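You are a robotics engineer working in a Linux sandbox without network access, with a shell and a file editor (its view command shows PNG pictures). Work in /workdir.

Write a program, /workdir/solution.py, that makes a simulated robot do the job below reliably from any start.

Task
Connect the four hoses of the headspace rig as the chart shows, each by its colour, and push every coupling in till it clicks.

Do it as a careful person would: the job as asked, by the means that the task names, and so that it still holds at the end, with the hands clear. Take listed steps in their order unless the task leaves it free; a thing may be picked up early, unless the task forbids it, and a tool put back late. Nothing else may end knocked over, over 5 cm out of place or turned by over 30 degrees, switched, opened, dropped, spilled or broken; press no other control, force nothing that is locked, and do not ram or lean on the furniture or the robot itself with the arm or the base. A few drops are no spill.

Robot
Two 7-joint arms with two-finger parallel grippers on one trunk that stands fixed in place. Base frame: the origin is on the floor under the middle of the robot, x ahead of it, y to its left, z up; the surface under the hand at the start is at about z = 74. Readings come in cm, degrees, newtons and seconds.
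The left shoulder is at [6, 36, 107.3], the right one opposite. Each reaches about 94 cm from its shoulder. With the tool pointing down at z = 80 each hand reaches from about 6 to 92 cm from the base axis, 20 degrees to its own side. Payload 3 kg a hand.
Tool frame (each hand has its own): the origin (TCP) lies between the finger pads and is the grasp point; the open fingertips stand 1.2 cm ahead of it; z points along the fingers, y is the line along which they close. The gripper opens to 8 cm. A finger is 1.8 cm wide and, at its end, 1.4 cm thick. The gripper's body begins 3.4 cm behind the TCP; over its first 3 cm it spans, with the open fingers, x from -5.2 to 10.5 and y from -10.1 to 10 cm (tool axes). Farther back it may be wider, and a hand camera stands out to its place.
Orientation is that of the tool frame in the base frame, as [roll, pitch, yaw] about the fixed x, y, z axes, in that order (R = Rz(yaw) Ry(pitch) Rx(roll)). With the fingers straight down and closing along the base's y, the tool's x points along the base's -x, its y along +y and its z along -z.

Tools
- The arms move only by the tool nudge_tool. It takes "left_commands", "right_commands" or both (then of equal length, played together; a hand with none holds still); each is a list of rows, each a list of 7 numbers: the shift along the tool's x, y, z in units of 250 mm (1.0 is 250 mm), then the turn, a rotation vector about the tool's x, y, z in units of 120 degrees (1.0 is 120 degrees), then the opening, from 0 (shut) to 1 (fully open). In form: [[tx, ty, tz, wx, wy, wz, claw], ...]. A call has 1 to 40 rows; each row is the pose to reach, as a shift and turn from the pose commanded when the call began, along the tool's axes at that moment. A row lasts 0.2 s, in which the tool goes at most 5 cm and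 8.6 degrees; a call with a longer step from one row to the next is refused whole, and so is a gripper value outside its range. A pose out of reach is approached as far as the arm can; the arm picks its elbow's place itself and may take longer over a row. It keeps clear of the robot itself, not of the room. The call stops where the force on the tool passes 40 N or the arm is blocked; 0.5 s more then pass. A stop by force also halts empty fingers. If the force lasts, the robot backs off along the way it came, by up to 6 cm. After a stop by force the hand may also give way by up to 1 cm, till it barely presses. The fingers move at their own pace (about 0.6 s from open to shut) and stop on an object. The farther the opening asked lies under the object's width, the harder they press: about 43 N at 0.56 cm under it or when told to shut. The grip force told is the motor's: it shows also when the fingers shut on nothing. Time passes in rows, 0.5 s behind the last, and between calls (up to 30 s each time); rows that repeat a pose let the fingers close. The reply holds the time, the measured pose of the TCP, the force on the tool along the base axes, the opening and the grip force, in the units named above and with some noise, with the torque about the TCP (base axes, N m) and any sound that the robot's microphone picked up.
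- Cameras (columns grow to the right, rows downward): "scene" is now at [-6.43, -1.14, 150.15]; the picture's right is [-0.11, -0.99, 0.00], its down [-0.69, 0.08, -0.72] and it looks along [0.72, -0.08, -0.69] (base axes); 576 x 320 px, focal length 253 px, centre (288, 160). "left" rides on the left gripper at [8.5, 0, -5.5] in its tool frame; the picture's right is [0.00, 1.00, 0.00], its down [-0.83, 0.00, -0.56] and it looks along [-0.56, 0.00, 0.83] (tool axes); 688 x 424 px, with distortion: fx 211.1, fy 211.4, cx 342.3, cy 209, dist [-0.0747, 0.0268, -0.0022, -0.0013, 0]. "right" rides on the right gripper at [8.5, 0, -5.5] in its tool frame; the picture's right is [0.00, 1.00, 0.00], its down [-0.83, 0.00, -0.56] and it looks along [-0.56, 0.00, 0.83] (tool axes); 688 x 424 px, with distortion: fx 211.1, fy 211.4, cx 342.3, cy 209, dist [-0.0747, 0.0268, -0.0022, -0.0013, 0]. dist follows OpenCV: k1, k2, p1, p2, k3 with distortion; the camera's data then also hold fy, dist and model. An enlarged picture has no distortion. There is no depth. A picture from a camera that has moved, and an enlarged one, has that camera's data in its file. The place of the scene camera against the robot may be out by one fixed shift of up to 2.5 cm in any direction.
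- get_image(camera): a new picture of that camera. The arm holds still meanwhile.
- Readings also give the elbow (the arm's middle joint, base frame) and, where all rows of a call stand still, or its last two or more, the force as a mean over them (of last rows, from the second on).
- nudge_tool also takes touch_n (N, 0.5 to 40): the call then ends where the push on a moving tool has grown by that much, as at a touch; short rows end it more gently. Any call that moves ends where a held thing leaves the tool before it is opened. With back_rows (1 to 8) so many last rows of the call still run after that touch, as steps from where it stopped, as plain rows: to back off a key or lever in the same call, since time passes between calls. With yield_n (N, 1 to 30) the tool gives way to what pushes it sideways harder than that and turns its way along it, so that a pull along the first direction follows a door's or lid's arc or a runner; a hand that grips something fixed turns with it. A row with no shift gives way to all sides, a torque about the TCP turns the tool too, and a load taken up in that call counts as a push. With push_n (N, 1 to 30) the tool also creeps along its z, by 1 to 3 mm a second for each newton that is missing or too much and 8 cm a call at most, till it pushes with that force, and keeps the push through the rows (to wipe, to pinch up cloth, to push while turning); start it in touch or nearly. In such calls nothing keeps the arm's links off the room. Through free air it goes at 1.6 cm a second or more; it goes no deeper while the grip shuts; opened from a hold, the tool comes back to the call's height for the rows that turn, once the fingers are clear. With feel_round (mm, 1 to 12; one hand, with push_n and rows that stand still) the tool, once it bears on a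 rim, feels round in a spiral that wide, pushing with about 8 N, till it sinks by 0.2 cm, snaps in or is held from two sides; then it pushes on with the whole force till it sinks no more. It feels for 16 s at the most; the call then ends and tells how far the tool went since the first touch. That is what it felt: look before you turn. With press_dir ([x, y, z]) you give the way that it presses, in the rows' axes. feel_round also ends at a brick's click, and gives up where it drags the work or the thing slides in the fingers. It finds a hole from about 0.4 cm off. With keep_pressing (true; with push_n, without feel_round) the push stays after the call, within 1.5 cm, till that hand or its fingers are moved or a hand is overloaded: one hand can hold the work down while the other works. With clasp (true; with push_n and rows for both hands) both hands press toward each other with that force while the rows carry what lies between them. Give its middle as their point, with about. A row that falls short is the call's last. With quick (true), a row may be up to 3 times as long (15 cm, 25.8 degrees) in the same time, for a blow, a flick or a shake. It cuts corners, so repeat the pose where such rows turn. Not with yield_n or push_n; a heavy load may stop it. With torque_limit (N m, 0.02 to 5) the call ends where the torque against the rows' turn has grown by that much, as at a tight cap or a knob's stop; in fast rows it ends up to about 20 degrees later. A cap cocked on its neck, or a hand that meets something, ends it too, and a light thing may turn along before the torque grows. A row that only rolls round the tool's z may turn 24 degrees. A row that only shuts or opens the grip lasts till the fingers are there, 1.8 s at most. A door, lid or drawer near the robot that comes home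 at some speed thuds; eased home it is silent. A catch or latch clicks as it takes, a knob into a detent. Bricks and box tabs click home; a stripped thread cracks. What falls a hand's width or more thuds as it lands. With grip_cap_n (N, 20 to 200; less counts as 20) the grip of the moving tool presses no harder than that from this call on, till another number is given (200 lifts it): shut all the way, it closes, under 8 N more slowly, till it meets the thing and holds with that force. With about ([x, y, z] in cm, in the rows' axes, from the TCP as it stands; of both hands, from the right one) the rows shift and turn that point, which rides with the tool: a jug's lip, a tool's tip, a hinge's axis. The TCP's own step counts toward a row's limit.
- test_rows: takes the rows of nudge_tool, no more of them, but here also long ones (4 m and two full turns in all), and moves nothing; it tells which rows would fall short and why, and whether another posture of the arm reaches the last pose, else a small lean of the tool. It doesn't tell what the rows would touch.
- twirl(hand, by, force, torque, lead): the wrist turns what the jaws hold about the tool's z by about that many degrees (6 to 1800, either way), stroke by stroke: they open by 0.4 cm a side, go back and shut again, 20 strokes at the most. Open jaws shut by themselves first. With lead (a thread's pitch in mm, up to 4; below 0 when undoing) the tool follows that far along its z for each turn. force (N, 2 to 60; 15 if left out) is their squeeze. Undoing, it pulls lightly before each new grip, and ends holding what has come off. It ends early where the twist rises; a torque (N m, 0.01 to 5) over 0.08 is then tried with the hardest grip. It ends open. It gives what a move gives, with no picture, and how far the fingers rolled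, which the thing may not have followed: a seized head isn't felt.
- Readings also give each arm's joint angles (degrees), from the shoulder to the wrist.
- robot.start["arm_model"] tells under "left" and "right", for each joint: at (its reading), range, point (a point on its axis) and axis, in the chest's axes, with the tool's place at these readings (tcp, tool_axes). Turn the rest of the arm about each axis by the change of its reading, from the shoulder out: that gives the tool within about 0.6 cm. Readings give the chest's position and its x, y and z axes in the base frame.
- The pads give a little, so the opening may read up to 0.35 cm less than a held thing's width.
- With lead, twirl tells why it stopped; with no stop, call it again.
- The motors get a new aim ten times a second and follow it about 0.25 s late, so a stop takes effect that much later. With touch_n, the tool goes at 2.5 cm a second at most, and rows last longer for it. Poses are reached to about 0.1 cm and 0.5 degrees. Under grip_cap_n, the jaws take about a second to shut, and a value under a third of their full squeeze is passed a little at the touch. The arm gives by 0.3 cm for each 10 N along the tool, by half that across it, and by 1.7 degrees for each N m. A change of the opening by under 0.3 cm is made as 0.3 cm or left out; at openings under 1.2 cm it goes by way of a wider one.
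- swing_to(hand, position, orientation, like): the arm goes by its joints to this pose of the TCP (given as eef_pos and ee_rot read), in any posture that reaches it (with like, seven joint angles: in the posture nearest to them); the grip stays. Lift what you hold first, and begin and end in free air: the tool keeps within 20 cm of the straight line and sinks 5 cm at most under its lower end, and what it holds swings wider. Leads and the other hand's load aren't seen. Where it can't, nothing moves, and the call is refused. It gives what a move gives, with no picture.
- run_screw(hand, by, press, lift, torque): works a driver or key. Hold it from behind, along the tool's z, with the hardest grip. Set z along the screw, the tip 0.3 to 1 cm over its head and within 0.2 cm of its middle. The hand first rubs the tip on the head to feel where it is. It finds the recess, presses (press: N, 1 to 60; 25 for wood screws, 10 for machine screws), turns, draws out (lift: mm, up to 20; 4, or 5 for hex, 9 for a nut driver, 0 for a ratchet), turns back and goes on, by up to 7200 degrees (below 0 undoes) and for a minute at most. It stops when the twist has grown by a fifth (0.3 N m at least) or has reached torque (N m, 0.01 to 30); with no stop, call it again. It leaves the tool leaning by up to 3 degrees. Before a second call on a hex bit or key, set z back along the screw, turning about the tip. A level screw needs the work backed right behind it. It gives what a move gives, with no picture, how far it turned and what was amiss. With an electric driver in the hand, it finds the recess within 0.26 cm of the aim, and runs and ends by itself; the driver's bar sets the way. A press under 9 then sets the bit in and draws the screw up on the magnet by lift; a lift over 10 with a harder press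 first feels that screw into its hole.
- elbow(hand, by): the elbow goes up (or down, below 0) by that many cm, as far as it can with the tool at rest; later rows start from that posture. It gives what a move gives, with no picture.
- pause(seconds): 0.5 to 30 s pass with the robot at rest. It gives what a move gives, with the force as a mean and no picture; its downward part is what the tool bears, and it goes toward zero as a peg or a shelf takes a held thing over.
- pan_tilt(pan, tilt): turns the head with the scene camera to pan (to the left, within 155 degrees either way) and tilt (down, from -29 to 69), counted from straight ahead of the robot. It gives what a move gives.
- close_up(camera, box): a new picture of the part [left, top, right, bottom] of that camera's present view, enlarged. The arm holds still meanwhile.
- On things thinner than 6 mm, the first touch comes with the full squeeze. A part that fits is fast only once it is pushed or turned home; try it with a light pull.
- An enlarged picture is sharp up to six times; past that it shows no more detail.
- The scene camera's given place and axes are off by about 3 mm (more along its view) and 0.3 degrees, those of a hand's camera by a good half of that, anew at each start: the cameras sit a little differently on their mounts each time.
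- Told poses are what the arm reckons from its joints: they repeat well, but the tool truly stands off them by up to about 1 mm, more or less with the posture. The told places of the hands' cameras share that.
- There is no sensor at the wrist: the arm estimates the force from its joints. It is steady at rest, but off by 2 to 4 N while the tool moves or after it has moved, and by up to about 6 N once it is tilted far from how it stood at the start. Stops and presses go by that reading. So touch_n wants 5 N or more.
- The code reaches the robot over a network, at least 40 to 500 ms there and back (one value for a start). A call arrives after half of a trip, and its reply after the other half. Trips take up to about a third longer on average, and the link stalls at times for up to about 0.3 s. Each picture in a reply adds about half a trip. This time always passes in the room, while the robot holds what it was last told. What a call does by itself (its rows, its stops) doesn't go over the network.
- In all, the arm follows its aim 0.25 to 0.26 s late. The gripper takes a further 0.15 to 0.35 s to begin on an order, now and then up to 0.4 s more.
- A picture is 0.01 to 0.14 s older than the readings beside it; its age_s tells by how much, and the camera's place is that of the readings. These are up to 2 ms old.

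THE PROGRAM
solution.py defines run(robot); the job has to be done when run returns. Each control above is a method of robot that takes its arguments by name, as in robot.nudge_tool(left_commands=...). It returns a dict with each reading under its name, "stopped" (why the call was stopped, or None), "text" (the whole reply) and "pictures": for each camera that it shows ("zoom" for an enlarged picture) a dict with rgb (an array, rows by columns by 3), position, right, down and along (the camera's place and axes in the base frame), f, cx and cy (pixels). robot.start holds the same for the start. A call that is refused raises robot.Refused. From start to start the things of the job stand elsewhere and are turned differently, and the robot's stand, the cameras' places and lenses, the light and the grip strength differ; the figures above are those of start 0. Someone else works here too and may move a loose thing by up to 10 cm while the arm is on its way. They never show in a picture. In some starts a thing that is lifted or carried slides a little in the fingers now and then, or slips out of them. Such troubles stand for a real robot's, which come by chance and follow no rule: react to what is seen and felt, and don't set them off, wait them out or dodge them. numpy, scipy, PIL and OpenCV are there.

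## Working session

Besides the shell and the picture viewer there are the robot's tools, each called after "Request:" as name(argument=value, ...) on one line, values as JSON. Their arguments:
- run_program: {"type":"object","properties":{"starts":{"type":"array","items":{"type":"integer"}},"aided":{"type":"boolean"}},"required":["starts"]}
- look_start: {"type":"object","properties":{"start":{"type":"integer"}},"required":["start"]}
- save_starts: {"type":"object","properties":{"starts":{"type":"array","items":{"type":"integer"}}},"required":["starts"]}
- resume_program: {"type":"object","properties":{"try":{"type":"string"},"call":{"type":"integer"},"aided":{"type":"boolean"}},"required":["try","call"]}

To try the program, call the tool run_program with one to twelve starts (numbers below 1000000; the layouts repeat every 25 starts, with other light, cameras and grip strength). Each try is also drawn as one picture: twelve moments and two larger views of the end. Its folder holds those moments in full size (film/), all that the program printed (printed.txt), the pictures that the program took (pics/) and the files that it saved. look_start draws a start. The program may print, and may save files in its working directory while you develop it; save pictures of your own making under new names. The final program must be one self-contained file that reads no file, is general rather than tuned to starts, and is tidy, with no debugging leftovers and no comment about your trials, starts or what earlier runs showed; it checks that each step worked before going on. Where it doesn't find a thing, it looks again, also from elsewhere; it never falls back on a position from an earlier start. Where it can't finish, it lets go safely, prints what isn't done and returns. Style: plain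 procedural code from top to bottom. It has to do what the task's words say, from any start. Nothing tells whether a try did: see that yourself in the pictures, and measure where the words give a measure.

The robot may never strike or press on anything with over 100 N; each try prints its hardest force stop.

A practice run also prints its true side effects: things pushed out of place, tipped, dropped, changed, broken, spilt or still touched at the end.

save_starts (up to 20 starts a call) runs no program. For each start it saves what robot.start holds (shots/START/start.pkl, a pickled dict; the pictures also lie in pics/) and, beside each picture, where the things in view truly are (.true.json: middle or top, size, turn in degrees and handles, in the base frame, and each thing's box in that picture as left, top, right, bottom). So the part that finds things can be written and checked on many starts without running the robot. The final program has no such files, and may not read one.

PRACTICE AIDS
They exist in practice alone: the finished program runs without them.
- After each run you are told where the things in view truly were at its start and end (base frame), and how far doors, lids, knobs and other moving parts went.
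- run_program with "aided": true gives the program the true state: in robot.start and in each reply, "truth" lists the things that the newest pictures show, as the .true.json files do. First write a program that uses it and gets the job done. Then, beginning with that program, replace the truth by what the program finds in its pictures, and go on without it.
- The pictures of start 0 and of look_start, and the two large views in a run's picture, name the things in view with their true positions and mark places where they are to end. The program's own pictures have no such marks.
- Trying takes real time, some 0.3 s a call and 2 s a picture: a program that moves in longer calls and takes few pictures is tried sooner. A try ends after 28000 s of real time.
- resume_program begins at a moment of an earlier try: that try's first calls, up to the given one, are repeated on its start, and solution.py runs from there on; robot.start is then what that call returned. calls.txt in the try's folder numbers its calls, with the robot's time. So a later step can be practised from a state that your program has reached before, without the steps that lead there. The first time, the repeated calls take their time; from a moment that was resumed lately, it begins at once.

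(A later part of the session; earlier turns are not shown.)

```bash
cd /workdir && cat src/c_motion.py src/d_rig.py
```

```text
# ---------------------------------------------------------------- moving

def frame(yaw, tilt):
    """Tool axes with the fingers down and leaning by `tilt` toward the heading `yaw`; the camera is behind them."""
    return Rotation.from_euler("ZY", [yaw, -tilt], degrees=True).as_matrix() @ np.diag([-1.0, 1.0, -1.0])


def measured(hand):
    return np.array(NOW[hand + "_eef_pos"], float), Rotation.from_euler("xyz", NOW[hand + "_ee_rot"], degrees=True).as_matrix()


def force(hand):
    return np.array(NOW[hand + "_wrist_force"], float)


def take_aim_from_readings(hand):
    position, axes = measured(hand)
    aim = AIM.setdefault(hand, {"yaw": 0.0, "opening": 8.0, "parked": False})
    yaw = np.degrees(np.arctan2(-axes[0, 1], axes[1, 1]))
    aim.update(at=position, axes=axes, yaw=aim["yaw"] + wrap(yaw - aim["yaw"]), tilt=np.degrees(np.arcsin(-axes[2, 0])))


def wrap(angle):
    return (angle + 180) % 360 - 180


def stages(hand, ways, step, turn):
    """Short steps from the commanded pose through the (position, yaw, tilt) poses of `ways`."""
    at, yaw, tilt = AIM[hand]["at"], AIM[hand]["yaw"], AIM[hand]["tilt"]
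    poses = []
    for to, to_yaw, to_tilt in ways:
        count = int(max(1, np.ceil(np.linalg.norm(to - at) / step), np.ceil(np.hypot(to_yaw - yaw, to_tilt - tilt) / turn)))
        poses += [(at + k * (to - at), yaw + k * (to_yaw - yaw), tilt + k * (to_tilt - tilt)) for k in np.arange(1, count + 1) / count]
        at, yaw, tilt = np.asarray(to, float), to_yaw, to_tilt
    return poses


def commands(hand, poses):
    aim = AIM[hand]
    rows = [np.r_[aim["axes"].T @ (at - aim["at"]) / 25,
                  Rotation.from_matrix(aim["axes"].T @ frame(yaw, tilt)).as_rotvec(degrees=True) / 120,
                  aim["opening"] / 8].tolist() for at, yaw, tilt in poses]
    return {hand + "_commands": rows}


def move(robot, hand, ways, step=3.5, turn=7.0, opening=None, loaded=False, **options):
    """Moves a hand through `ways`. True if it got there without a stop."""
    aim = AIM[hand]
    aim["parked"] = False
    if opening is not None:
        aim["opening"] = opening
    poses = stages(hand, ways, step, turn)
    while poses:
        count = 1
        while count < min(40, len(poses)) and abs(poses[count][1] - aim["yaw"]) < 150:
            count += 1
        call(robot.nudge_tool(**commands(hand, poses[:count]), **options))
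        at, yaw, tilt = poses[count - 1]
        aim.update(at=at, axes=frame(yaw, tilt), yaw=yaw, tilt=tilt)
        poses = poses[count:]
        if NOW["stopped"]:
            log("STOP", hand, NOW["stopped"], measured(hand)[0], "aim", at, "F", force(hand))  #DBG
            take_aim_from_readings(hand)
            return False
    position, axes = measured(hand)
    miss = Rotation.from_matrix(aim["axes"].T @ axes).as_rotvec()
    if not loaded and (np.linalg.norm(position - aim["at"]) > 1 or np.linalg.norm(miss) > 0.07): log("SHORT", hand, position, aim["at"], np.degrees(miss), NOW["text"][-200:] if "short" in NOW["text"] else "")  #DBG
    if loaded:
        return True
    if np.linalg.norm(position - aim["at"]) > 1 or np.linalg.norm(miss) > 0.07:
        take_aim_from_readings(hand)
        return False
    aim.update(at=(aim["at"] + position) / 2, axes=aim["axes"] @ Rotation.from_rotvec(miss / 2).as_matrix())
    return True


def call(reply):
    NOW.update(reply)
    if any(word in line for line in reply["text"].splitlines() if line.startswith("heard") for word in ("snap", "click")):
        NOW["clicked"] = True
    if "heard" in reply["text"]: log([l for l in reply["text"].splitlines() if "heard" in l])  #DBG
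    return reply


def shift(robot, hand, by, **options):
    aim = AIM[hand]
    return move(robot, hand, [(aim["at"] + by, aim["yaw"], aim["tilt"])], **options)


def set_grip(robot, hand, opening):
    AIM[hand]["opening"] = opening
    call(robot.nudge_tool(**{hand + "_commands": [[0, 0, 0, 0, 0, 0, opening / 8]] * 3}))
    return NOW[hand + "_width"]


def in_reach(robot, hand, ways):
    poses = stages(hand, ways, 15.0, 30.0)
    return len(poses) <= 40 and "short" not in robot.test_rows(**commands(hand, poses))["text"]


def rise(robot, hand, height):
    """Straight up from the work; a hand that is low beside the rig first draws back a little."""
    at = AIM[hand]["at"]
    if at[2] < height - 0.5:
        near = "in" in RIG and depth_of(at) < 9
        shift(robot, hand, (height - at[2]) * UP - (0.25 * (height - at[2]) * RIG["in"] if near else 0))


def use_hand(robot, hand):
    """Parks the other hand at its own side."""
    for other, side in HANDS.items():
        if other != hand and not AIM[other]["parked"]:
            rise(robot, other, TABLE + 20)
            move(robot, other, [(np.array([42.0, 50.0 * side, TABLE + 30]), 0.0, 0.0)], step=4.5)
            AIM[other]["parked"] = True


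def picture(robot, hand, box=None):
    reply = call(robot.get_image(camera=hand) if box is None else robot.close_up(camera=hand, box=[int(b) for b in box]))
    pic = dict(reply["pictures"][hand if box is None else "zoom"])
    if hand in WHITE:
        pic["tints"] = tints(pic["rgb"], WHITE[hand])
    return pic


def camera_now(hand):
    """The hand camera's data at the hand's present pose."""
    position, axes = measured(hand)
    own = AIM[hand]["camera"]
    return dict(own, position=position + axes @ own["position"], **{k: axes @ own[k] for k in ("right", "down", "along")})


def box_around(camera, points, least=40):
    rows, columns = camera["rgb"].shape[:2]
    pixels = project(camera, points)
    middle = (pixels.min(axis=0) + pixels.max(axis=0)) / 2
    span = np.ptp(pixels, axis=0)
    half = np.array([columns, rows]) * min(max(span[0] / columns, span[1] / rows, least / rows), 1.0) / 2
    middle = np.clip(middle, half, [columns, rows] - half)
    return [int(round(v)) for v in np.r_[middle - half, middle + half]]


def zoom_on(robot, hand, point, radius):
    camera = camera_now(hand)
    corners = point + radius * np.array([camera["right"], -camera["right"], camera["down"], -camera["down"]])
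    return picture(robot, hand, box_around(camera, corners, least=72))


# ---------------------------------------------------------------- the rig and its chart

def depth_of(points):
    """Distance in front of the units' faces."""
    return (RIG["ports"][0] - points) @ RIG["in"]


def side_of(points):
    """Distance to the left of the rig's middle."""
    return (points - RIG["ports"].mean(axis=0)) @ RIG["side"]


def rig_point(depth, side, height):
    return (RIG["ports"].mean(axis=0) - depth * RIG["in"] + side * RIG["side"]) * [1, 1, 0] + height * UP


def find_rig(robot):
    rings = []
    for x, middle, height, tilt in ((54, -2, 22, 25), (52, -14, 26, 20), (52, 10, 26, 20), (44, -2, 30, 25)):
        for hand in sorted(HANDS, key=lambda h: -HANDS[h] * (middle - AIM["left"]["at"][1] + 20)):
            move(robot, hand, [(np.array([x, middle + 20.0 * HANDS[hand], TABLE + height]), 0.0, tilt)], step=4.5, opening=8.0)
        for hand in HANDS:
            for box in ([20, 100, 364, 312], [324, 100, 668, 312]):
                rings += find_rings(picture(robot, hand, box))
        rig = fit_rig(rings)
        if rig and len(rig["ports"]) == 2 * len(COLOURS):
            RIG.update(rig, yaw=np.degrees(np.arctan2(rig["in"][1], rig["in"][0])), close={}, done=set(), failures=[0] * len(rig["ports"]))
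            for hand in HANDS:
                WHITE[hand] = table_colour(picture(robot, hand), rig["ports"], rig["in"])
            log("rig", rig["ports"][:, 1], rig["ports"][[0, -1], 0], rig["ports"][0, 2], WHITE)  #DBG
            return True
    return False


def find_chart(robot):
    for hand in HANDS:
        use_hand(robot, hand)
    for reach, height in ((30, 28), (42, 28), (24, 34), (60, 30)):
        middle = rig_point(-18, 0, TABLE + height)
        toward = middle - robot.start["pictures"]["scene"]["position"]
        call(robot.pan_tilt(pan=float(np.degrees(np.arctan2(toward[1], toward[0]))), tilt=float(-np.degrees(np.arcsin(unit(toward)[2])))))
        view = picture(robot, "scene")
        corners = [middle + a * reach * RIG["side"] + b * 0.7 * reach * UP for a in (-1, 1) for b in (-1, 1)]
        colours = read_chart(picture(robot, "scene", box_around(view, corners)))
        if colours:
            RIG["colours"] = colours
            log("chart", colours)  #DBG
            return True
    return False


def measure_port(robot, hand, port):
    """A port's place as this hand's camera sees it from close by, held as it will be for the push."""
    if (hand, port) in RIG["close"]:
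        return True
    use_hand(robot, hand)
    rough = RIG["ports"][port]
    for back, aside, above in ((8.0, 0.0, 3.0), (9.0, 1.5, 4.5), (11.0, -1.5, 4.5)):
        spot = rough - back * RIG["in"] + aside * RIG["side"] + above * UP
        move(robot, hand, [(spot + 7 * UP - 2 * RIG["in"], RIG["yaw"], TILT), (spot, RIG["yaw"], TILT)], opening=8.0)
        call(robot.pause(seconds=0.5))
        rings = [r for r in find_rings(zoom_on(robot, hand, rough, 3.0)) if np.linalg.norm(r["at"] - rough) < 1.8]
        if rings:
            on_face = rings[0]["from"] + rings[0]["ray"] * depth_of(rings[0]["from"]) / (rings[0]["ray"] @ RIG["in"])
            RIG["close"][hand, port] = 0.8 * rings[0]["at"] + 0.2 * on_face
            log("port", hand, port, rings[0]["at"], on_face)  #DBG
            return True
    return False
```

```bash
cd /workdir && cat src/e_table.py
```

```text
# ---------------------------------------------------------------- what lies on the table

def hover(robot, hand, depth, side, height):
    """Holds a hand so that its camera stands `height` above a place on the table."""
    tilt = -10.0
    at = rig_point(depth, side, TABLE + height) - frame(RIG["yaw"], tilt) @ AIM[hand]["camera"]["position"]
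    rise(robot, hand, TABLE + 18)
    move(robot, hand, [(at, RIG["yaw"], tilt)], step=4.5, opening=8.0)


def table_map(pics, corner, size):
    """A rectangle of the table as from straight above: where each hose colour shows, and the distance to solid things."""
    xs, ys = (corner[i] + np.arange(0, size[i], CELL) for i in (0, 1))
    grid = np.stack(np.broadcast_arrays(xs[:, None], ys[None], TABLE + 0.6), -1)
    depth, side = depth_of(grid), side_of(grid)
    pixels = [project(pic, grid) for pic in pics]
    masks = {c: (np.max([sample(pic["tints"][c], at) for pic, at in zip(pics, pixels)], axis=0) > 0.5) & (depth > -1) for c in COLOURS}
    coloured = np.any(list(masks.values()), axis=0).astype(np.uint8)
    bulky = cv2.morphologyEx(cv2.morphologyEx(coloured, cv2.MORPH_CLOSE, disc(0.4)), cv2.MORPH_OPEN, disc(1.6))
    edges = sample(edge_strength(pics[-1]["rgb"], 1.2), pixels[-1])[..., ::2].sum(axis=2) > 0.06 ** 2
    foreign = (bulky > 0) | (edges & (cv2.dilate(coloured & ~bulky, disc(1.8)) == 0))
    solid = (foreign & (np.abs(side) > side_of(RIG["ports"][0]) + 6)) | (depth < 0.3)
    for port in RIG["done"]:
        solid |= (depth < 4.2) & (np.abs(side - side_of(RIG["ports"][port])) < 0.9)
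    shown = sample(pics[-1]["rgb"], pixels[-1])[..., ::-1] * np.where(solid[..., None], [0.5, 0.5, 1.0], 1.0)  #DBG
    table = {"corner": np.array(corner[:2]), "grid": grid, "masks": masks, "coloured": coloured, "solid": distance_map(solid)}
    table["shown"] = shown.astype(np.uint8)  #DBG
    return table


def distance_map(mask):
    """Distance to the mask's cells, below zero inside it."""
    mask = mask.astype(np.uint8)
    return CELL * (cv2.distanceTransform(1 - mask, cv2.DIST_L2, 5) - cv2.distanceTransform(mask, cv2.DIST_L2, 5))


def look_up(table, layer, points, border):
    return sample(layer, ((points[..., :2] - table["corner"]) / CELL)[..., ::-1], border)


def room(table, layer, at, yaw, *patches):
    """Least value of a distance map under rectangles (back, front, right, left) that ride with the hand."""
    least = 9.0
    for back, front, right, left in patches:
        ahead, aside = np.meshgrid(np.linspace(back, front, int((front - back) / 0.3) + 2), np.linspace(right, left, int((left - right) / 0.3) + 2))
        least = min(least, look_up(table, layer, at + ahead[..., None] * heading(yaw) + aside[..., None] * heading(yaw + 90), 9.0).min())
    return float(least)


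def hand_room(table, at, yaw, tilt):
    lean = tilt / TILT
    return room(table, table["solid"], at, yaw, (-4.0 - 2 * lean, 2.2 - 1.4 * lean, -10.2, 10.2), (-13.0, 5.4 - 2.4 * lean, -2.5, 2.5))


def crossings(table):
    """Pairs (lower, upper) of hoses that cross: the upper one shows in a gap between two pieces of the lower."""
    pairs = set()
    for lower in COLOURS:
        count, labels, stats, _ = cv2.connectedComponentsWithStats(table["masks"][lower].astype(np.uint8))
        pieces = [cv2.dilate((labels == k).astype(np.uint8), disc(0.6)) for k in range(1, count) if stats[k, 4] > 40]
        if len(pieces) > 1:
            gaps = np.sum(pieces, axis=0) > 1
            pairs |= {(lower, upper) for upper in COLOURS if upper != lower and (gaps & table["masks"][upper]).sum() > 8}
    return pairs


def open_ports(colour):
    return [port for port, c in enumerate(RIG["colours"]) if c == colour and port not in RIG["done"]]


def seat_shown(pics, port):
    """Share of a coupling's place at this port that shows the port's colour."""
    back, up = np.meshgrid(np.linspace(0.9, 2.9, 9), np.linspace(-0.3, 0.3, 3))
    points = RIG["ports"][port] - back[..., None] * RIG["in"] + up[..., None] * RIG["side"]
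    return (tint_at(pics, RIG["colours"][port], points) > 0.3).mean()


def loose_couplings(pics, table, colour):
    """This colour's couplings on the map, but for those in a port and for things that have no hose."""
    camera = pics[0]["position"]
    seats = [RIG["ports"][port] - BODY_HALF * RIG["in"] for port in RIG["done"] if RIG["colours"][port] == colour]
    return [c for c in find_couplings(pics, table, colour)
            if depth_of(c["state"][:3]) > 0.3
            and (c["tail"] > 0.25 or (c["share"] > 0.7 and abs(side_of(c["state"][:3])) < side_of(RIG["ports"][0]) + 10))
            and all(np.linalg.norm(np.cross(seat - camera, unit(c["state"][:3] - camera))) > 1.3 for seat in seats)]


def survey(robot, depth, spread, height):
    """Looks down with both hands. Gives the loose couplings, the crossings, the ports that hold a coupling and the maps."""
    for hand in sorted(HANDS, key=lambda h: AIM[h]["parked"]):
        hover(robot, hand, depth, spread * HANDS[hand], height)
    scene = {"loose": [], "under": set(), "seated": set(), "tables": {}}
    found = []
    for hand in HANDS:
        pics = [picture(robot, hand, [130, 0, 558, 264]), picture(robot, hand)]
        dump("survey_" + hand, [bare(p) for p in pics])  #DBG
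        table = scene["tables"][hand] = table_map(pics, pics[0]["position"][:2] - [0.45 * height, 1.25 * height], (0.45 * height + depth + 1, 2.5 * height))
        found += [c for colour in COLOURS if open_ports(colour) for c in loose_couplings(pics, table, colour)]
        scene["under"] |= crossings(table)
        scene["seated"] |= {port for port in range(len(RIG["ports"])) if seat_shown(pics, port) > 0.6}
        log("  seats", hand, np.array([seat_shown(pics, port) for port in range(8)]))  #DBG
    cv2.imwrite(f"map{NOW['t']:06.1f}_s.jpg", np.hstack([t["shown"][::-1, ::-1][:, c] for t, c in zip(scene["tables"].values(), (slice(0, int((1.25 * height + spread) / CELL)), slice(int((1.25 * height - spread) / CELL), None)))]))  #DBG
    for one in sorted(found, key=lambda c: -(c["share"] + c["steep"] + 0.3 * c["tail"])):
        same = [c for c in scene["loose"] if c["colour"] == one["colour"]]
        if len(same) < len(open_ports(one["colour"])) and all(np.linalg.norm(c["state"][:3] - one["state"][:3]) > 2.0 for c in same):
            scene["loose"].append(one)
    log("survey", " ".join(f"{c['colour'][0]}({c['state'][0]:.0f},{c['state'][1]:.0f},{c['state'][3]:.0f}){c['share']:.1f}/{c['sure']:.1f}" for c in scene["loose"]), "under", [a[0] + b[0] for a, b in scene["under"]], "seated", scene["seated"])  #DBG
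    return scene


def trace(table, coupling):
    """Places half a centimetre apart from a coupling's middle on along its hose, each with the heading toward the coupling."""
    ink = cv2.GaussianBlur(table["masks"][coupling["colour"]].astype(np.float32), (0, 0), 0.15 / CELL)
    line = [(coupling["state"][:3] - 0.5 * k * heading(coupling["state"][3]), coupling["state"][3]) for k in range(6)]
    turns = np.linspace(-14, 14, 9)
    missed = 0
    while len(line) < 28 and missed < 5:
        at, yaw = line[-1]
        ahead = at - np.linspace(0.5, 1.5, 5)[:, None, None] * np.array([heading(yaw + turn) for turn in turns])
        scores = look_up(table, ink, ahead, 0).mean(axis=0) - 0.003 * np.abs(turns)
        missed = missed + 1 if scores.max() < 0.3 else 0
        yaw = yaw if missed else yaw + turns[np.argmax(scores)]
        line.append((at - 0.5 * heading(yaw), yaw))
    return line[:len(line) - missed]


def hands_for(*ys):
    """The hands, first the one on whose side these places lie."""
    return sorted(HANDS, key=lambda hand: -HANDS[hand] * sum(ys))


def inspect(robot, coupling, port):
    """Looks at a coupling from straight above. Gives it anew with its hose and the room around it, or None."""
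    spot, colour = coupling["state"][:3], coupling["colour"]
    hand = hands_for(spot[1], np.clip(RIG["ports"][port][1], -12, 12))[0]
    use_hand(robot, hand)
    hover(robot, hand, max(depth_of(spot) + 3, 12), side_of(spot), 29.0)
    pics = [zoom_on(robot, hand, spot, 9.0), picture(robot, hand)]
    dump("inspect_" + hand, [bare(p) for p in pics])  #DBG
    table = table_map(pics, spot[:2] - 22, (44, 44))
    near = [c for c in loose_couplings(pics, table, colour) if np.linalg.norm(c["state"][:3] - spot) < 2.5]
    if not near:
        log("inspect: none", colour, spot)  #DBG
        return None
    coupling = min(near, key=lambda c: np.linalg.norm(c["state"][:3] - spot))
    line = trace(table, coupling)
    itself = np.zeros_like(table["coloured"])
    for k, (at, yaw) in enumerate([(line[0][0] + ahead * heading(line[0][1]), 0) for ahead in (1.0, 0.5)] + line):
        row, column = np.round((at[:2] - table["corner"]) / CELL).astype(int)
        cv2.circle(itself, (int(column), int(row)), int((1.4 if k < 6 else 0.9) / CELL), 1, -1)
        cv2.circle(table["shown"], (int(column), int(row)), 1, (255, 255, 255), -1)  #DBG
    others = np.any([mask & ~((itself > 0) & (c == colour)) for c, mask in table["masks"].items()], axis=0)
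    table["hoses"] = distance_map(cv2.morphologyEx(others.astype(np.uint8), cv2.MORPH_OPEN, disc(0.1)))
    cv2.imwrite(f"map{NOW['t']:06.1f}_i.jpg", (table["shown"] * np.where(table["hoses"][..., None] < 0, 0.4, 1.0))[::-1, ::-1].astype(np.uint8))  #DBG
    log("inspect", colour, coupling["state"], f"{coupling['share']:.2f} {coupling['sure']:.2f}", true_of(colour))  #DBG
    return dict(coupling, table=table, line=line)


def grasp_at(table, at, along, twist, tilt, thickness, slack):
    """A grip on something that runs toward the heading `along`, with the room that it leaves to fingers and hand."""
    yaw = RIG["yaw"] + wrap(along + twist - RIG["yaw"])
    opening = (thickness + 1.8 * abs(np.sin(np.radians(twist)))) / abs(np.cos(np.radians(twist))) + slack
    lead = 0.4 * tilt / TILT
    at = np.r_[(at - lead * heading(yaw))[:2], TABLE + 1.3 + (BODY_R + GRIP_UP - 1.3) * tilt / TILT]
    return {"at": at, "yaw": yaw, "tilt": tilt, "opening": opening, "twist": twist, "hand": hand_room(table, at, yaw, tilt),
            "fingers": room(table, table["hoses"], at, yaw, (lead - 1.0, lead + 1.0, -opening / 2 - 1.4, opening / 2 + 1.4))}


def body_grasp(coupling):
    """The grip on the rear of the body that leaves most room, or None; the jaws may be turned against it, as they set it straight."""
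    table, middle, along = coupling["table"], coupling["state"][:3], coupling["state"][3]
    options = []
    for twist, back, slack in itertools.product((0, -10, 10, -20, 20, -30, 30), GRIP_BACK + np.array([0, 0.25, -0.25]), (1.5, 0.9)):
        at = middle - (back - 0.4) * heading(along)
        grasp = grasp_at(table, at, along, twist, TILT, 2 * BODY_R, slack)
        if grasp["hand"] > 0.2 and room(table, table["hoses"], at, along, (-0.9, 0.9, -0.55, 0.55)) > 0:
            score = 6 * min(grasp["fingers"], 0.4) + 6 * min(grasp["hand"], 0.6) - abs(twist) / 25 - abs(back - GRIP_BACK) + 0.4 * slack
            options.append(dict(grasp, score=score, back=back, along=along))
    return max(options, key=lambda o: o["score"], default=None)


def hose_grasps(coupling):
    """Upright grips along a coupling's hose, either way round, the best first and no two alike."""
    options = []
    for k, (at, along) in enumerate(coupling["line"]):
        for turn, twist in itertools.product((0, 180), (0, -25, 25, -50, 50)):
            grasp = grasp_at(coupling["table"], at, along, turn + twist, 0.0, 0.7, 1.7)
            if k >= 8 and grasp["hand"] > 0.4 and abs(grasp["yaw"] - RIG["yaw"]) < 125:
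                score = 6 * min(grasp["fingers"], 0.4) - 0.12 * k - abs(twist) / 25 - turn / 150
                options.append(dict(grasp, score=score, back=0.5 * k, along=along))
    kept = []
    for one in sorted(options, key=lambda o: -o["score"]):
        if all(abs(one["back"] - o["back"]) > 2 or abs(one["yaw"] - o["yaw"]) > 40 for o in kept):
            kept.append(one)
    return kept


def free_spots(scene, hand, port):
    """Places in front of the rig for this port's coupling: clear of other hoses, near the port, within its hose's length."""
    colour = RIG["colours"][port]
    anchors = [RIG["ports"][p] for p in RIG["done"] if RIG["colours"][p] == colour]
    clear = {h: distance_map(table["coloured"] & ~table["masks"][colour]) for h, table in scene["tables"].items()}
    spots = []
    for depth, side in itertools.product(np.arange(14.0, 27, 3), np.arange(-30.0, 31, 2.5)):
        spot = rig_point(depth, side, TABLE)
        if HANDS[hand] * spot[1] > -13 and all(np.linalg.norm(spot - a) < 33 for a in anchors):
            seen_by = hands_for(side)[0]
            free = room(scene["tables"][seen_by], clear[seen_by], spot, RIG["yaw"], (-2.5, 1.0, -2.9, 2.9))
            spots.append((2 * min(free, 1.5) - 0.1 * abs(side - side_of(RIG["ports"][port])) - 0.08 * depth, spot))
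    return [spot for _, spot in sorted(spots, key=lambda s: -s[0])]
```

```bash
cd /workdir && head -c 29000 src/f_work.py
```

```text
# ---------------------------------------------------------------- taking a coupling and moving it aside

def approach(grasp):
    at, yaw, tilt = grasp["at"], grasp["yaw"], grasp["tilt"]
    lead = at + 17 * UP - max(0.0, 15 - depth_of(at)) * RIG["in"]
    return [(lead, yaw, tilt), (at + 6 * UP, yaw, tilt), (at, yaw, tilt)]


def choose_hand(robot, ways):
    """A hand that reaches all of these poses, with the other one parked, or None."""
    for hand in hands_for(ways[0][0][1], ways[-1][0][1]):
        if all(HANDS[hand] * at[1] > -32 for at, _, _ in ways):
            use_hand(robot, hand)
            if in_reach(robot, hand, ways):
                return hand
    return None


def close_on(robot, hand, at, yaw, tilt):
    """Lowers the open fingers, which may come to rest on a hose, and shuts them. Gives the width held."""
    move(robot, hand, [(at + 2.5 * UP, yaw, tilt)], step=1.5)
    if not move(robot, hand, [(at, yaw, tilt)], step=0.3, touch_n=7.0):
        if measured(hand)[0][2] > at[2] + 0.65:
            return 0.0
    width = set_grip(robot, hand, 0.0)
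    log("grip", width, measured(hand)[0], force(hand))  #DBG
    return width


def holds_body(hand):
    return AIM[hand]["opening"] == 0 and 1.2 < NOW[hand + "_width"] < 1.68


def take(robot, hand, coupling, grasp):
    """Grips a coupling where it lies. True if the fingers hold its body."""
    state = coupling["state"]
    if not move(robot, hand, approach(grasp)[:-1], opening=grasp["opening"]):
        return False
    seen, share = fit_body([zoom_on(robot, hand, state[:3], 3.5)], coupling["colour"], state, [0.5, 0.5, 0.1, 10, 2])
    across = heading(state[3] + 90)
    log("above", seen, f"{share:.2f}")  #DBG
    if share < 0.3 or np.linalg.norm(seen[:3] - state[:3]) > 1.3:
        return False
    aside = np.clip((seen[:3] - state[:3]) @ across, -0.5, 0.5) * (share > 0.5)
    close_on(robot, hand, grasp["at"] + aside * across, grasp["yaw"], grasp["tilt"])
    if not holds_body(hand):
        let_go(robot, hand, grasp["opening"])
    return holds_body(hand)


def let_go(robot, hand, opening=2.8):
    set_grip(robot, hand, opening)
    take_aim_from_readings(hand)
    shift(robot, hand, 3 * UP, step=1.0)
    rise(robot, hand, CARRY_Z + 3)


def draw_out(robot, hand, coupling, grasp):
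    """Draws a gripped coupling or hose back along itself, from under whatever lies across it further ahead."""
    table = coupling["table"]
    points = [coupling["state"][:3] + ahead * heading(coupling["state"][3]) for ahead in np.arange(2.5, 0, -0.5)]
    points += [at for at, _ in coupling["line"][:int(grasp["back"] / 0.5)]]
    crossed = np.flatnonzero(look_up(table, table["hoses"], np.array([points]), 9.0)[0] < 0.3)
    length = min(0.5 * crossed[-1] + 2.5, 12.0) if len(crossed) else 0.0
    back = -heading(grasp["along"])
    while length > 0 and hand_room(table, AIM[hand]["at"] + length * back, grasp["yaw"], grasp["tilt"]) < 0.3:
        length -= 1.0
    log("draw out", length)  #DBG
    if length > 0:
        shift(robot, hand, 0.4 * UP)
        shift(robot, hand, length * back, step=0.5, touch_n=10.0)


def lay_aside(robot, hand, scene, port, grasp):
    """Lays what the hand holds on a free place in front of the rig, with the coupling turned toward it as far as may be."""
    aim = AIM[hand]
    backward = abs(wrap(grasp["twist"])) > 90
    yaw = RIG["yaw"] + (np.copysign(110.0, aim["yaw"] - RIG["yaw"]) if backward else 0.0)
    start = np.r_[aim["at"][:2], CARRY_Z] - max(0.0, 7 - depth_of(aim["at"])) * RIG["in"]
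    places = [spot - grasp["back"] * heading(yaw + 180 * backward) + CARRY_Z * UP - TABLE * UP for spot in free_spots(scene, hand, port)]
    for place in [p for p in places if depth_of(p) > 14.5 and NOW[hand + "_width"] > 0.15][:8]:
        ways = [(start, aim["yaw"], aim["tilt"]), (place, aim["yaw"], grasp["tilt"]), (place, yaw, grasp["tilt"])]
        if in_reach(robot, hand, ways):
            log("lay aside", place, yaw)  #DBG
            move(robot, hand, ways, step=2.0, turn=6.0, touch_n=CARRY_N)
            break
    if NOW[hand + "_width"] > 0.15:
        shift(robot, hand, -max(0.0, 6 - depth_of(aim["at"])) * RIG["in"], step=0.5, touch_n=CARRY_N)
        shift(robot, hand, (grasp["at"][2] + 0.4 - aim["at"][2]) * UP, step=0.4, touch_n=7.0)
    let_go(robot, hand)


def pull_free(robot, scene, coupling, port):
    """Moves a coupling that can't be gripped where it lies by its hose. True if anything was tried."""
    grasps = hose_grasps(coupling)[:6]
    skip = min(RIG["failures"][port] // 2, len(grasps) - 1)
    for grasp in grasps[skip:] + grasps[:skip]:
        hand = choose_hand(robot, approach(grasp))
        log("hose grasp", hand, {k: np.round(v, 1).tolist() for k, v in grasp.items()})  #DBG
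        if hand is not None and move(robot, hand, approach(grasp)[:-1], opening=grasp["opening"]):
            if close_on(robot, hand, grasp["at"], grasp["yaw"], grasp["tilt"]) > 0.15:
                draw_out(robot, hand, coupling, grasp)
                lay_aside(robot, hand, scene, port, grasp)
            else:
                let_go(robot, hand, grasp["opening"])
            return True
    return False


# ---------------------------------------------------------------- plugging

def held_state(robot, hand):
    """The held coupling's state, counted from the TCP of a hand with no yaw and the usual tilt. None if it is not seen."""
    if not holds_body(hand):
        return None
    position, axes = measured(hand)
    level = frame(0, TILT) @ axes.T
    pic = zoom_on(robot, hand, position + level.T @ [GRIP_BACK, 0, -GRIP_UP], 2.4)
    pic.update(position=level @ (pic["position"] - position), **{k: level @ pic[k] for k in ("right", "down", "along")})
    dump("held_" + hand, (bare(pic), WHITE[hand]))  #DBG
    state, score = fit_held(pic)
    log("held", state, f"{score:.2f}", "w", NOW[hand + "_width"], "tcp", position)  #DBG
    return state if score > 0.42 else None


def push_pose(hand, port, held):
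    """Where the hand is, and how it leans, when the coupling that it holds is home in this port."""
    tilt = min(TILT - held[4], 38.0)
    turn = frame(RIG["yaw"], tilt) @ frame(0, TILT).T
    nose = held[:3] + (BODY_HALF + NOSE) * heading(*held[3:5])
    return RIG["close"].get((hand, port), RIG["ports"][port]) + NOSE * RIG["in"] - turn @ nose, tilt


def sits_well(hand, port, held):
    """True if the hand stays clear of the rig and the table when it pushes the coupling home as it is held."""
    if held is None:
        return False
    home, tilt = push_pose(hand, port, held)
    overhang = 5.2 * np.cos(np.radians(tilt)) - 4.2 * np.sin(np.radians(tilt)) - depth_of(home)
    log("  overhang", f"{overhang:.2f} depth {depth_of(home):.2f}")  #DBG
    return overhang < 1.25 + min(0.25 * RIG["failures"][port], 0.75) and depth_of(home) > 1.5 and TILT - held[4] < tilt + 8


def carry_ways(at, yaw, home):
    """From above a place on the table to the front of a port, high enough to pass over plugged hoses."""
    start = np.r_[at[:2], CARRY_Z]
    over = np.r_[(home - 6.0 * RIG["in"])[:2], CARRY_Z]
    ways = [(start, yaw, TILT), (over, RIG["yaw"], TILT), (home - 3.0 * RIG["in"], RIG["yaw"], TILT)]
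    if abs(yaw - RIG["yaw"]) > 25:
        lane = start + (over - start) * min(0.5, 6 / np.linalg.norm(over - start))
        lane = lane - max(0.0, (12 if abs(yaw - RIG["yaw"]) < 75 else 15) - depth_of(lane)) * RIG["in"]
        ways[1:1] = [(start - max(0.0, depth_of(lane) - depth_of(start)) * RIG["in"], yaw, TILT), (lane, RIG["yaw"] + np.clip(yaw - RIG["yaw"], -20, 20), TILT)]
    return ways


def push_home(robot, hand, home, tilt):
    """Pushes along the port's axis in small steps, giving way sideways, till it clicks. True if it then bears a light pull."""
    inward, yaw = RIG["in"], RIG["yaw"]
    move(robot, hand, [(home - (NOSE + 0.5) * inward, yaw, tilt)], step=0.5, touch_n=8.0)
    rest, touch, depth, push = force(hand), None, -0.5, 0.0
    NOW["clicked"] = False
    while depth < 2.6 and not NOW["clicked"] and holds_body(hand):
        went = move(robot, hand, [(home + depth * inward + SAG * push * UP, yaw, tilt)], step=0.2, loaded=True)
        load = force(hand) - rest
        push, gone = -load @ inward, (measured(hand)[0] - home) @ inward
        log("  push", f"{depth:.2f} {gone:.2f}", load, measured(hand)[0] - home, NOW["clicked"])  #DBG
        if touch and push > touch[0] + 10 and gone < touch[1] + 0.06 and not NOW["clicked"]:
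            break
        if not went or np.linalg.norm(force(hand)) > 37:
            break
        touch = touch or ((push, gone) if push > 4 else None)
        sideways = load + push * inward
        home = home + 0.02 * sideways * max(0.0, 1 - 1.5 / (np.linalg.norm(sideways) + 1e-6))
        depth += 0.35 if push < 20 else 0.2 if push < 29 else 0.1
    pressed = measured(hand)[0]
    move(robot, hand, [(pressed - 0.3 * inward, yaw, tilt)], step=0.4, loaded=True)
    log("  pull", f"{(pressed - measured(hand)[0]) @ inward:.2f}", force(hand) - rest)  #DBG
    return holds_body(hand) and (pressed - measured(hand)[0]) @ inward < 0.15


def insert(robot, hand, port):
    """Pushes the held coupling into the port in front of it, aiming a little differently after each miss."""
    for aside, above in ((0, 0), (0, 0), (0, 0.25), (0, -0.25), (0.25, 0), (-0.25, 0)):
        held = held_state(robot, hand)
        if not sits_well(hand, port, held):
            return False
        home, tilt = push_pose(hand, port, held)
        home = home + aside * RIG["side"] + above * UP
        if push_home(robot, hand, home, tilt):
            let_go(robot, hand)
            RIG["done"].add(port)
            log("DONE", port)  #DBG
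            return True
        move(robot, hand, [(home - 3.0 * RIG["in"], RIG["yaw"], tilt)], step=0.5, touch_n=15.0)
    return False


def usual_home(port):
    return RIG["ports"][port] - (BODY_HALF + GRIP_BACK) * RIG["in"] + GRIP_UP * UP


def plug(robot, scene, coupling, grasp, port):
    """Takes a coupling to its port and plugs it, or else lays it where that will be easier. True if anything was tried."""
    home = usual_home(port)
    hand = choose_hand(robot, approach(grasp) + carry_ways(grasp["at"], grasp["yaw"], home) + [(home + RIG["in"], RIG["yaw"], TILT)])
    direct = hand is not None and measure_port(robot, hand, port)
    hand = hand or choose_hand(robot, approach(grasp))
    log("hand", hand, direct)  #DBG
    if hand is None:
        return False
    if take(robot, hand, coupling, grasp):
        draw_out(robot, hand, coupling, grasp)
        ways = carry_ways(AIM[hand]["at"], grasp["yaw"], home)
        if not (direct and move(robot, hand, ways, step=2.0, turn=6.0, touch_n=CARRY_N) and insert(robot, hand, port)):
            lay_aside(robot, hand, scene, port, grasp)
    return True


def press_in(robot, scene, port):
    """Grips a coupling that hangs in its port and has not been felt to hold, and pushes it home."""
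    grasp = {"at": usual_home(port) - 0.4 * RIG["in"], "yaw": RIG["yaw"], "tilt": TILT, "twist": 0.0, "back": GRIP_BACK}
    hand = choose_hand(robot, approach(grasp))
    if hand is not None and move(robot, hand, approach(grasp)[:-1], opening=3.2):
        close_on(robot, hand, grasp["at"] - 0.2 * UP, grasp["yaw"], TILT)
        if not holds_body(hand):
            let_go(robot, hand)
        elif not insert(robot, hand, port):
            lay_aside(robot, hand, scene, port, dict(grasp, at=np.r_[grasp["at"][:2], TABLE + BODY_R + GRIP_UP]))


# ---------------------------------------------------------------- the job

def pairings(loose, colour):
    """This hose's loose couplings with their ports, left to left so that it does not cross itself; the leading end first."""
    ends = sorted((c for c in loose if c["colour"] == colour), key=lambda c: -side_of(c["state"][:3]))
    ports = open_ports(colour)
    if len(ends) < len(ports):
        return [(c, min(ports, key=lambda p: abs(side_of(RIG["ports"][p]) - side_of(c["state"][:3])))) for c in ends]
    pairs = list(zip(ends, ports))
    leftward = sum(side_of(RIG["ports"][p]) - side_of(c["state"][:3]) for c, p in pairs) > 0
    return pairs if leftward else pairs[::-1]


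def hose_order(scene):
    """The order in which the fewest couplings end up beneath a plugged hose and the fewest hoses are pulled from under another."""
    def cost(order):
        total = sum(100 * k for k, colour in enumerate(order) if len(open_ports(colour)) == 1)
        for first, later in itertools.combinations(order, 2):
            span = [side_of(RIG["ports"][p]) for p, c in enumerate(RIG["colours"]) if c == first]
            total += 12 * ((first, later) in scene["under"] and (later, first) not in scene["under"])
            for coupling, port in pairings(scene["loose"], later):
                at = coupling["state"][:3]
                if min(span) - 3 < side_of(at) < max(span) + 3 and depth_of(at) < 24:
                    total += 8 + abs(side_of(RIG["ports"][port]) - side_of(at))
        return total
    return min(itertools.permutations([c for c in COLOURS if open_ports(c)]), key=cost)


def next_step(robot, scene):
    """Plugs one coupling, or frees one if none can be gripped. False if there is nothing to try."""
    pairs = [pair for colour in hose_order(scene) for pair in pairings(scene["loose"], colour)]
    log("order", [c["colour"][0] + str(p) for c, p in pairs], RIG["failures"])  #DBG
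    stuck = []
    for coupling, port in sorted(pairs, key=lambda pair: RIG["failures"][pair[1]] // 3):
        coupling = inspect(robot, coupling, port)
        if coupling is None:
            continue
        grasp = body_grasp(coupling) if RIG["failures"][port] % 3 != 2 else None
        log("grasp port", port, grasp and {k: np.round(v, 1).tolist() for k, v in grasp.items()})  #DBG
        if grasp and (grasp["fingers"] > 0 or len(open_ports(coupling["colour"])) == 1):
            if plug(robot, scene, coupling, grasp, port):
                RIG["failures"][port] += port not in RIG["done"]
                return True
            grasp = None
        stuck.append((coupling, grasp, port))
        if len(stuck) == 3 or len(open_ports(coupling["colour"])) == 1:
            break
    for coupling, grasp, port in sorted(stuck, key=lambda s: s[1] is None):
        if (grasp and plug(robot, scene, coupling, grasp, port)) or pull_free(robot, scene, coupling, port):
            RIG["failures"][port] += port not in RIG["done"]
            return True
    return False


def connect_all(robot):
    idle = 0
    for _ in range(40):
        dump("state", (AIM, WHITE, RIG))  #DBG
        scene = survey(robot, *VIEWS[idle])
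        if idle == 0 and not RIG["done"] <= scene["seated"]:
            RIG["done"] &= scene["seated"] | survey(robot, *VIEWS[1])["seated"]
            scene = survey(robot, *VIEWS[0])
        if len(RIG["done"]) == len(RIG["ports"]):
            return
        hanging = [port for port in scene["seated"] - RIG["done"] if RIG["failures"][port] < 6
                   and len(pairings(scene["loose"], RIG["colours"][port])) < len(open_ports(RIG["colours"][port]))]
        if hanging:
            log("hanging", hanging)  #DBG
            RIG["failures"][hanging[0]] += 1
            press_in(robot, scene, hanging[0])
        idle = 0 if hanging or next_step(robot, scene) else idle + 1
        if idle == len(VIEWS):
            return
        if NOW["t"] > LIMIT: return  #DBG


def clear_hands(robot):
    for hand in HANDS:
        take_aim_from_readings(hand)
        if AIM[hand]["opening"] == 0:
            shift(robot, hand, -max(0.0, 6 - depth_of(AIM[hand]["at"])) * RIG["in"], step=0.5, touch_n=CARRY_N)
            shift(robot, hand, (TABLE + 2.0 - AIM[hand]["at"][2]) * UP, step=0.4, touch_n=7.0)
            let_go(robot, hand)
    for hand in sorted(HANDS, key=lambda h: -AIM[h]["at"][2]):
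        use_hand(robot, hand)


def run(robot):
    for store in (NOW, AIM, WHITE, RIG):
        store.clear()
    call(robot.start)
    if NOW["t"] > 0: return resume(robot)  #DBG
    for hand in HANDS:
        take_aim_from_readings(hand)
        position, axes = measured(hand)
        pic = robot.start["pictures"][hand]
        AIM[hand]["camera"] = dict(pic, position=axes.T @ (pic["position"] - position), **{k: axes.T @ pic[k] for k in ("right", "down", "along")})
    try:
        if find_rig(robot) and find_chart(robot):
            connect_all(robot)
    except robot.Refused as refusal:
        print("Stopped:", refusal)
    clear_hands(robot)
    if "colours" not in RIG:
        print("Not done: the rig or its chart was not found.")
    elif len(RIG["done"]) < len(RIG["ports"]):
        print("Not done:", ", ".join(f"{c} coupling of port {p + 1} from the left" for p, c in enumerate(RIG["colours"]) if p not in RIG["done"]))
    else:
        print("All four hoses are connected; every coupling clicked in and bore a light pull.")
    print("failures", RIG.get("failures"))  #DBG
def resume(robot):  #DBG
    import glob  #DBG
    state = pickle.load(open("/workdir/tmp/resume.pkl", "rb"))  #DBG
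    for store, saved in zip((AIM, WHITE, RIG), state): store.update(saved)  #DBG
    for hand in HANDS: take_aim_from_readings(hand)  #DBG
    connect_all(robot); clear_hands(robot); print(RIG["done"], RIG["failures"])  #DBG
```

```bash
cd /workdir && cat showheld.py t6.py brief.sh; ls runs; ls runs/010_start2 | grep held; nproc; df -h . | tail -1
```

```text
import sys,pickle,glob,os,time
os.chdir('/workdir/tmp'); sys.path.insert(0,'/workdir')
import solution as S, numpy as np, cv2
os.chdir('/workdir')
tiles=[]
for f in sys.argv[1:]:
    pic,white=pickle.load(open(f,'rb'))
    t0=time.time(); st,sh=S.fit_held(pic)
    im=pic['rgb'].copy()
    pl,_=S.rear_view_edges(); r,ax=S.held_poses(S.fit_held.last[None])
    for p in S.project(pic,r[0]+pl@ax[0].T): cv2.circle(im,tuple(int(v) for v in p),1,(255,0,255),-1)
    print(f[5:].replace('_held',''),st,'roll',S.fit_held.last[5],round(sh,2),'nose',(st[:3]+2.6*S.heading(*st[3:5]))[1:],'%.1fs'%(time.time()-t0))
    tiles.append(im[40:380,234:454])
n=8
while len(tiles)%n and len(tiles)>n: tiles.append(tiles[0]*0)
cv2.imwrite('tmp/m.png',np.vstack([np.hstack(tiles[i:i+n]) for i in range(0,len(tiles),n)])[...,::-1])
import sys,pickle,glob,os,time
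os.chdir('/workdir/tmp'); sys.path.insert(0,'/workdir')
import solution as S, numpy as np, cv2
os.chdir('/workdir')
T=[]
pl,n=S.rear_view_edges()
for f in('d0512.5','d0628.9'):
    pic,white=pickle.load(open(f'runs/010_start2/{f}_held_right.pkl','rb'))
    cr=S.thin_edges(pic['rgb'],1.5); fine=4.5*cv2.GaussianBlur(cr,(0,0),1.8)
    im=cv2.resize(np.clip(pic['rgb']*1.8,0,255).astype(np.uint8),None,fx=2.5,fy=2.5,interpolation=cv2.INTER_CUBIC)
    for p in (-8,-10,-12,-14,-16,-18):
        tr=S.around(np.array([-.6,-.08,-.4,0,p,0]),np.linspace(-.8,.6,15),np.linspace(-.1,.1,11),np.linspace(-.3,.3,41),[-2,0],[0],[-6,0])
        sc=S.held_scores(pic,fine,tr,pl,n); print(f,tr[sc.argmax()],sc.max())
        if p==-12: best=tr[sc.argmax()]
    r,ax=S.held_poses(best[None])
    for p in S.project(pic,r[0]+pl@ax[0].T): cv2.circle(im,tuple(int(v*2.5) for v in p),2,(255,0,255),-1)
    T.append(im[300:950,570:1150])
T.append(np.dstack([cv2.resize((np.linalg.norm(cr,axis=2)*255).astype(np.uint8),None,fx=2.5,fy=2.5)[300:950,570:1150]]*3))
cv2.imwrite('tmp/m.png',np.hstack(T)[...,::-1])
#!/bin/bash
# one line per attempt
for d in "$@"; do echo "== $d"; python3 - $d <<'PY'
import sys,re
out=[];cur=''
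for l in open(sys.argv[1]+'/log.txt'):
    t=l[:6].strip(); b=l[6:].strip()
    if b.startswith('survey'):
        if cur: print(cur)
        cur=t+' '
    elif b.startswith('grasp port'):
        m=re.search(r"port (\d) (.*)",b); g=eval(m.group(2))
        cur+=f"p{m.group(1)}["+(f"y{g['yaw']:.0f} tw{g['twist']} f{g['fingers']} h{g['hand']}" if g else 'none')+"] "
    elif b.startswith('hand'): cur+=b[5:6]+('' if 'True' in b else '(indirect)')+' '
    elif b.startswith('above'): cur+='ab'+b[-4:]+' '
    elif b.startswith('grip'): cur+='w'+b.split()[1]+' '
    elif b.startswith('held'):
        v=[float(x) for x in re.search(r'\[(.*?)\]',b).group(1).split()]; cur+=f"H({v[0]:.1f},{v[2]:.1f},{v[4]:.0f}|{b.split(']')[1].split()[0]}) "; mx=0
    elif b.startswith('overhang'): cur+='o'+b.split()[1]+' '
    elif b.startswith('push'):
        v=[float(x) for x in re.search(r'\[(.*?)\]',b).group(1).split()]; mx=max(mx,-v[0]); click='True' in b
    elif b.startswith('pull'): cur+=f"F{mx:.0f}{'c' if click else '-'} pull{b.split()[1]} "
    elif b.startswith('STOP'): cur+='STOP:'+('touch' if 'changed by as much' in b else b[10:70])+' '
    elif b.startswith('draw out'):
        if float(b.split()[-1])>0: cur+='draw'+b.split()[-1]+' '
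    elif b.startswith(('SHORT','lay aside','hose grasp','hanging','inspect: none','DONE')): cur+=b.split()[0]+('-'+b.split()[1] if b.startswith(('hose','insp')) else '')+' '
    elif 'heard' in b and 'snap' not in b: cur+=b+' '
print(cur)
PY
done
002_start1
003_start0
004_start0
005_start0
006_start0
007_start0
007_start12
007_start2
007_start28
007_start32
007_start5
007_start6
007_start9
008_start1
009_start1
010_start0
010_start12
010_start2
010_start3
011_start3
012_start3
013_start3
d0066.3_held_right.pkl
d0128.0_held_right.pkl
d0182.7_held_right.pkl
d0237.5_held_right.pkl
d0300.7_held_right.pkl
d0354.7_held_right.pkl
d0403.2_held_left.pkl
d0512.5_held_right.pkl
d0525.8_held_right.pkl
d0618.4_held_right.pkl
d0628.9_held_right.pkl
2
/dev/vda        252G  2.2G   79G   3% /
```

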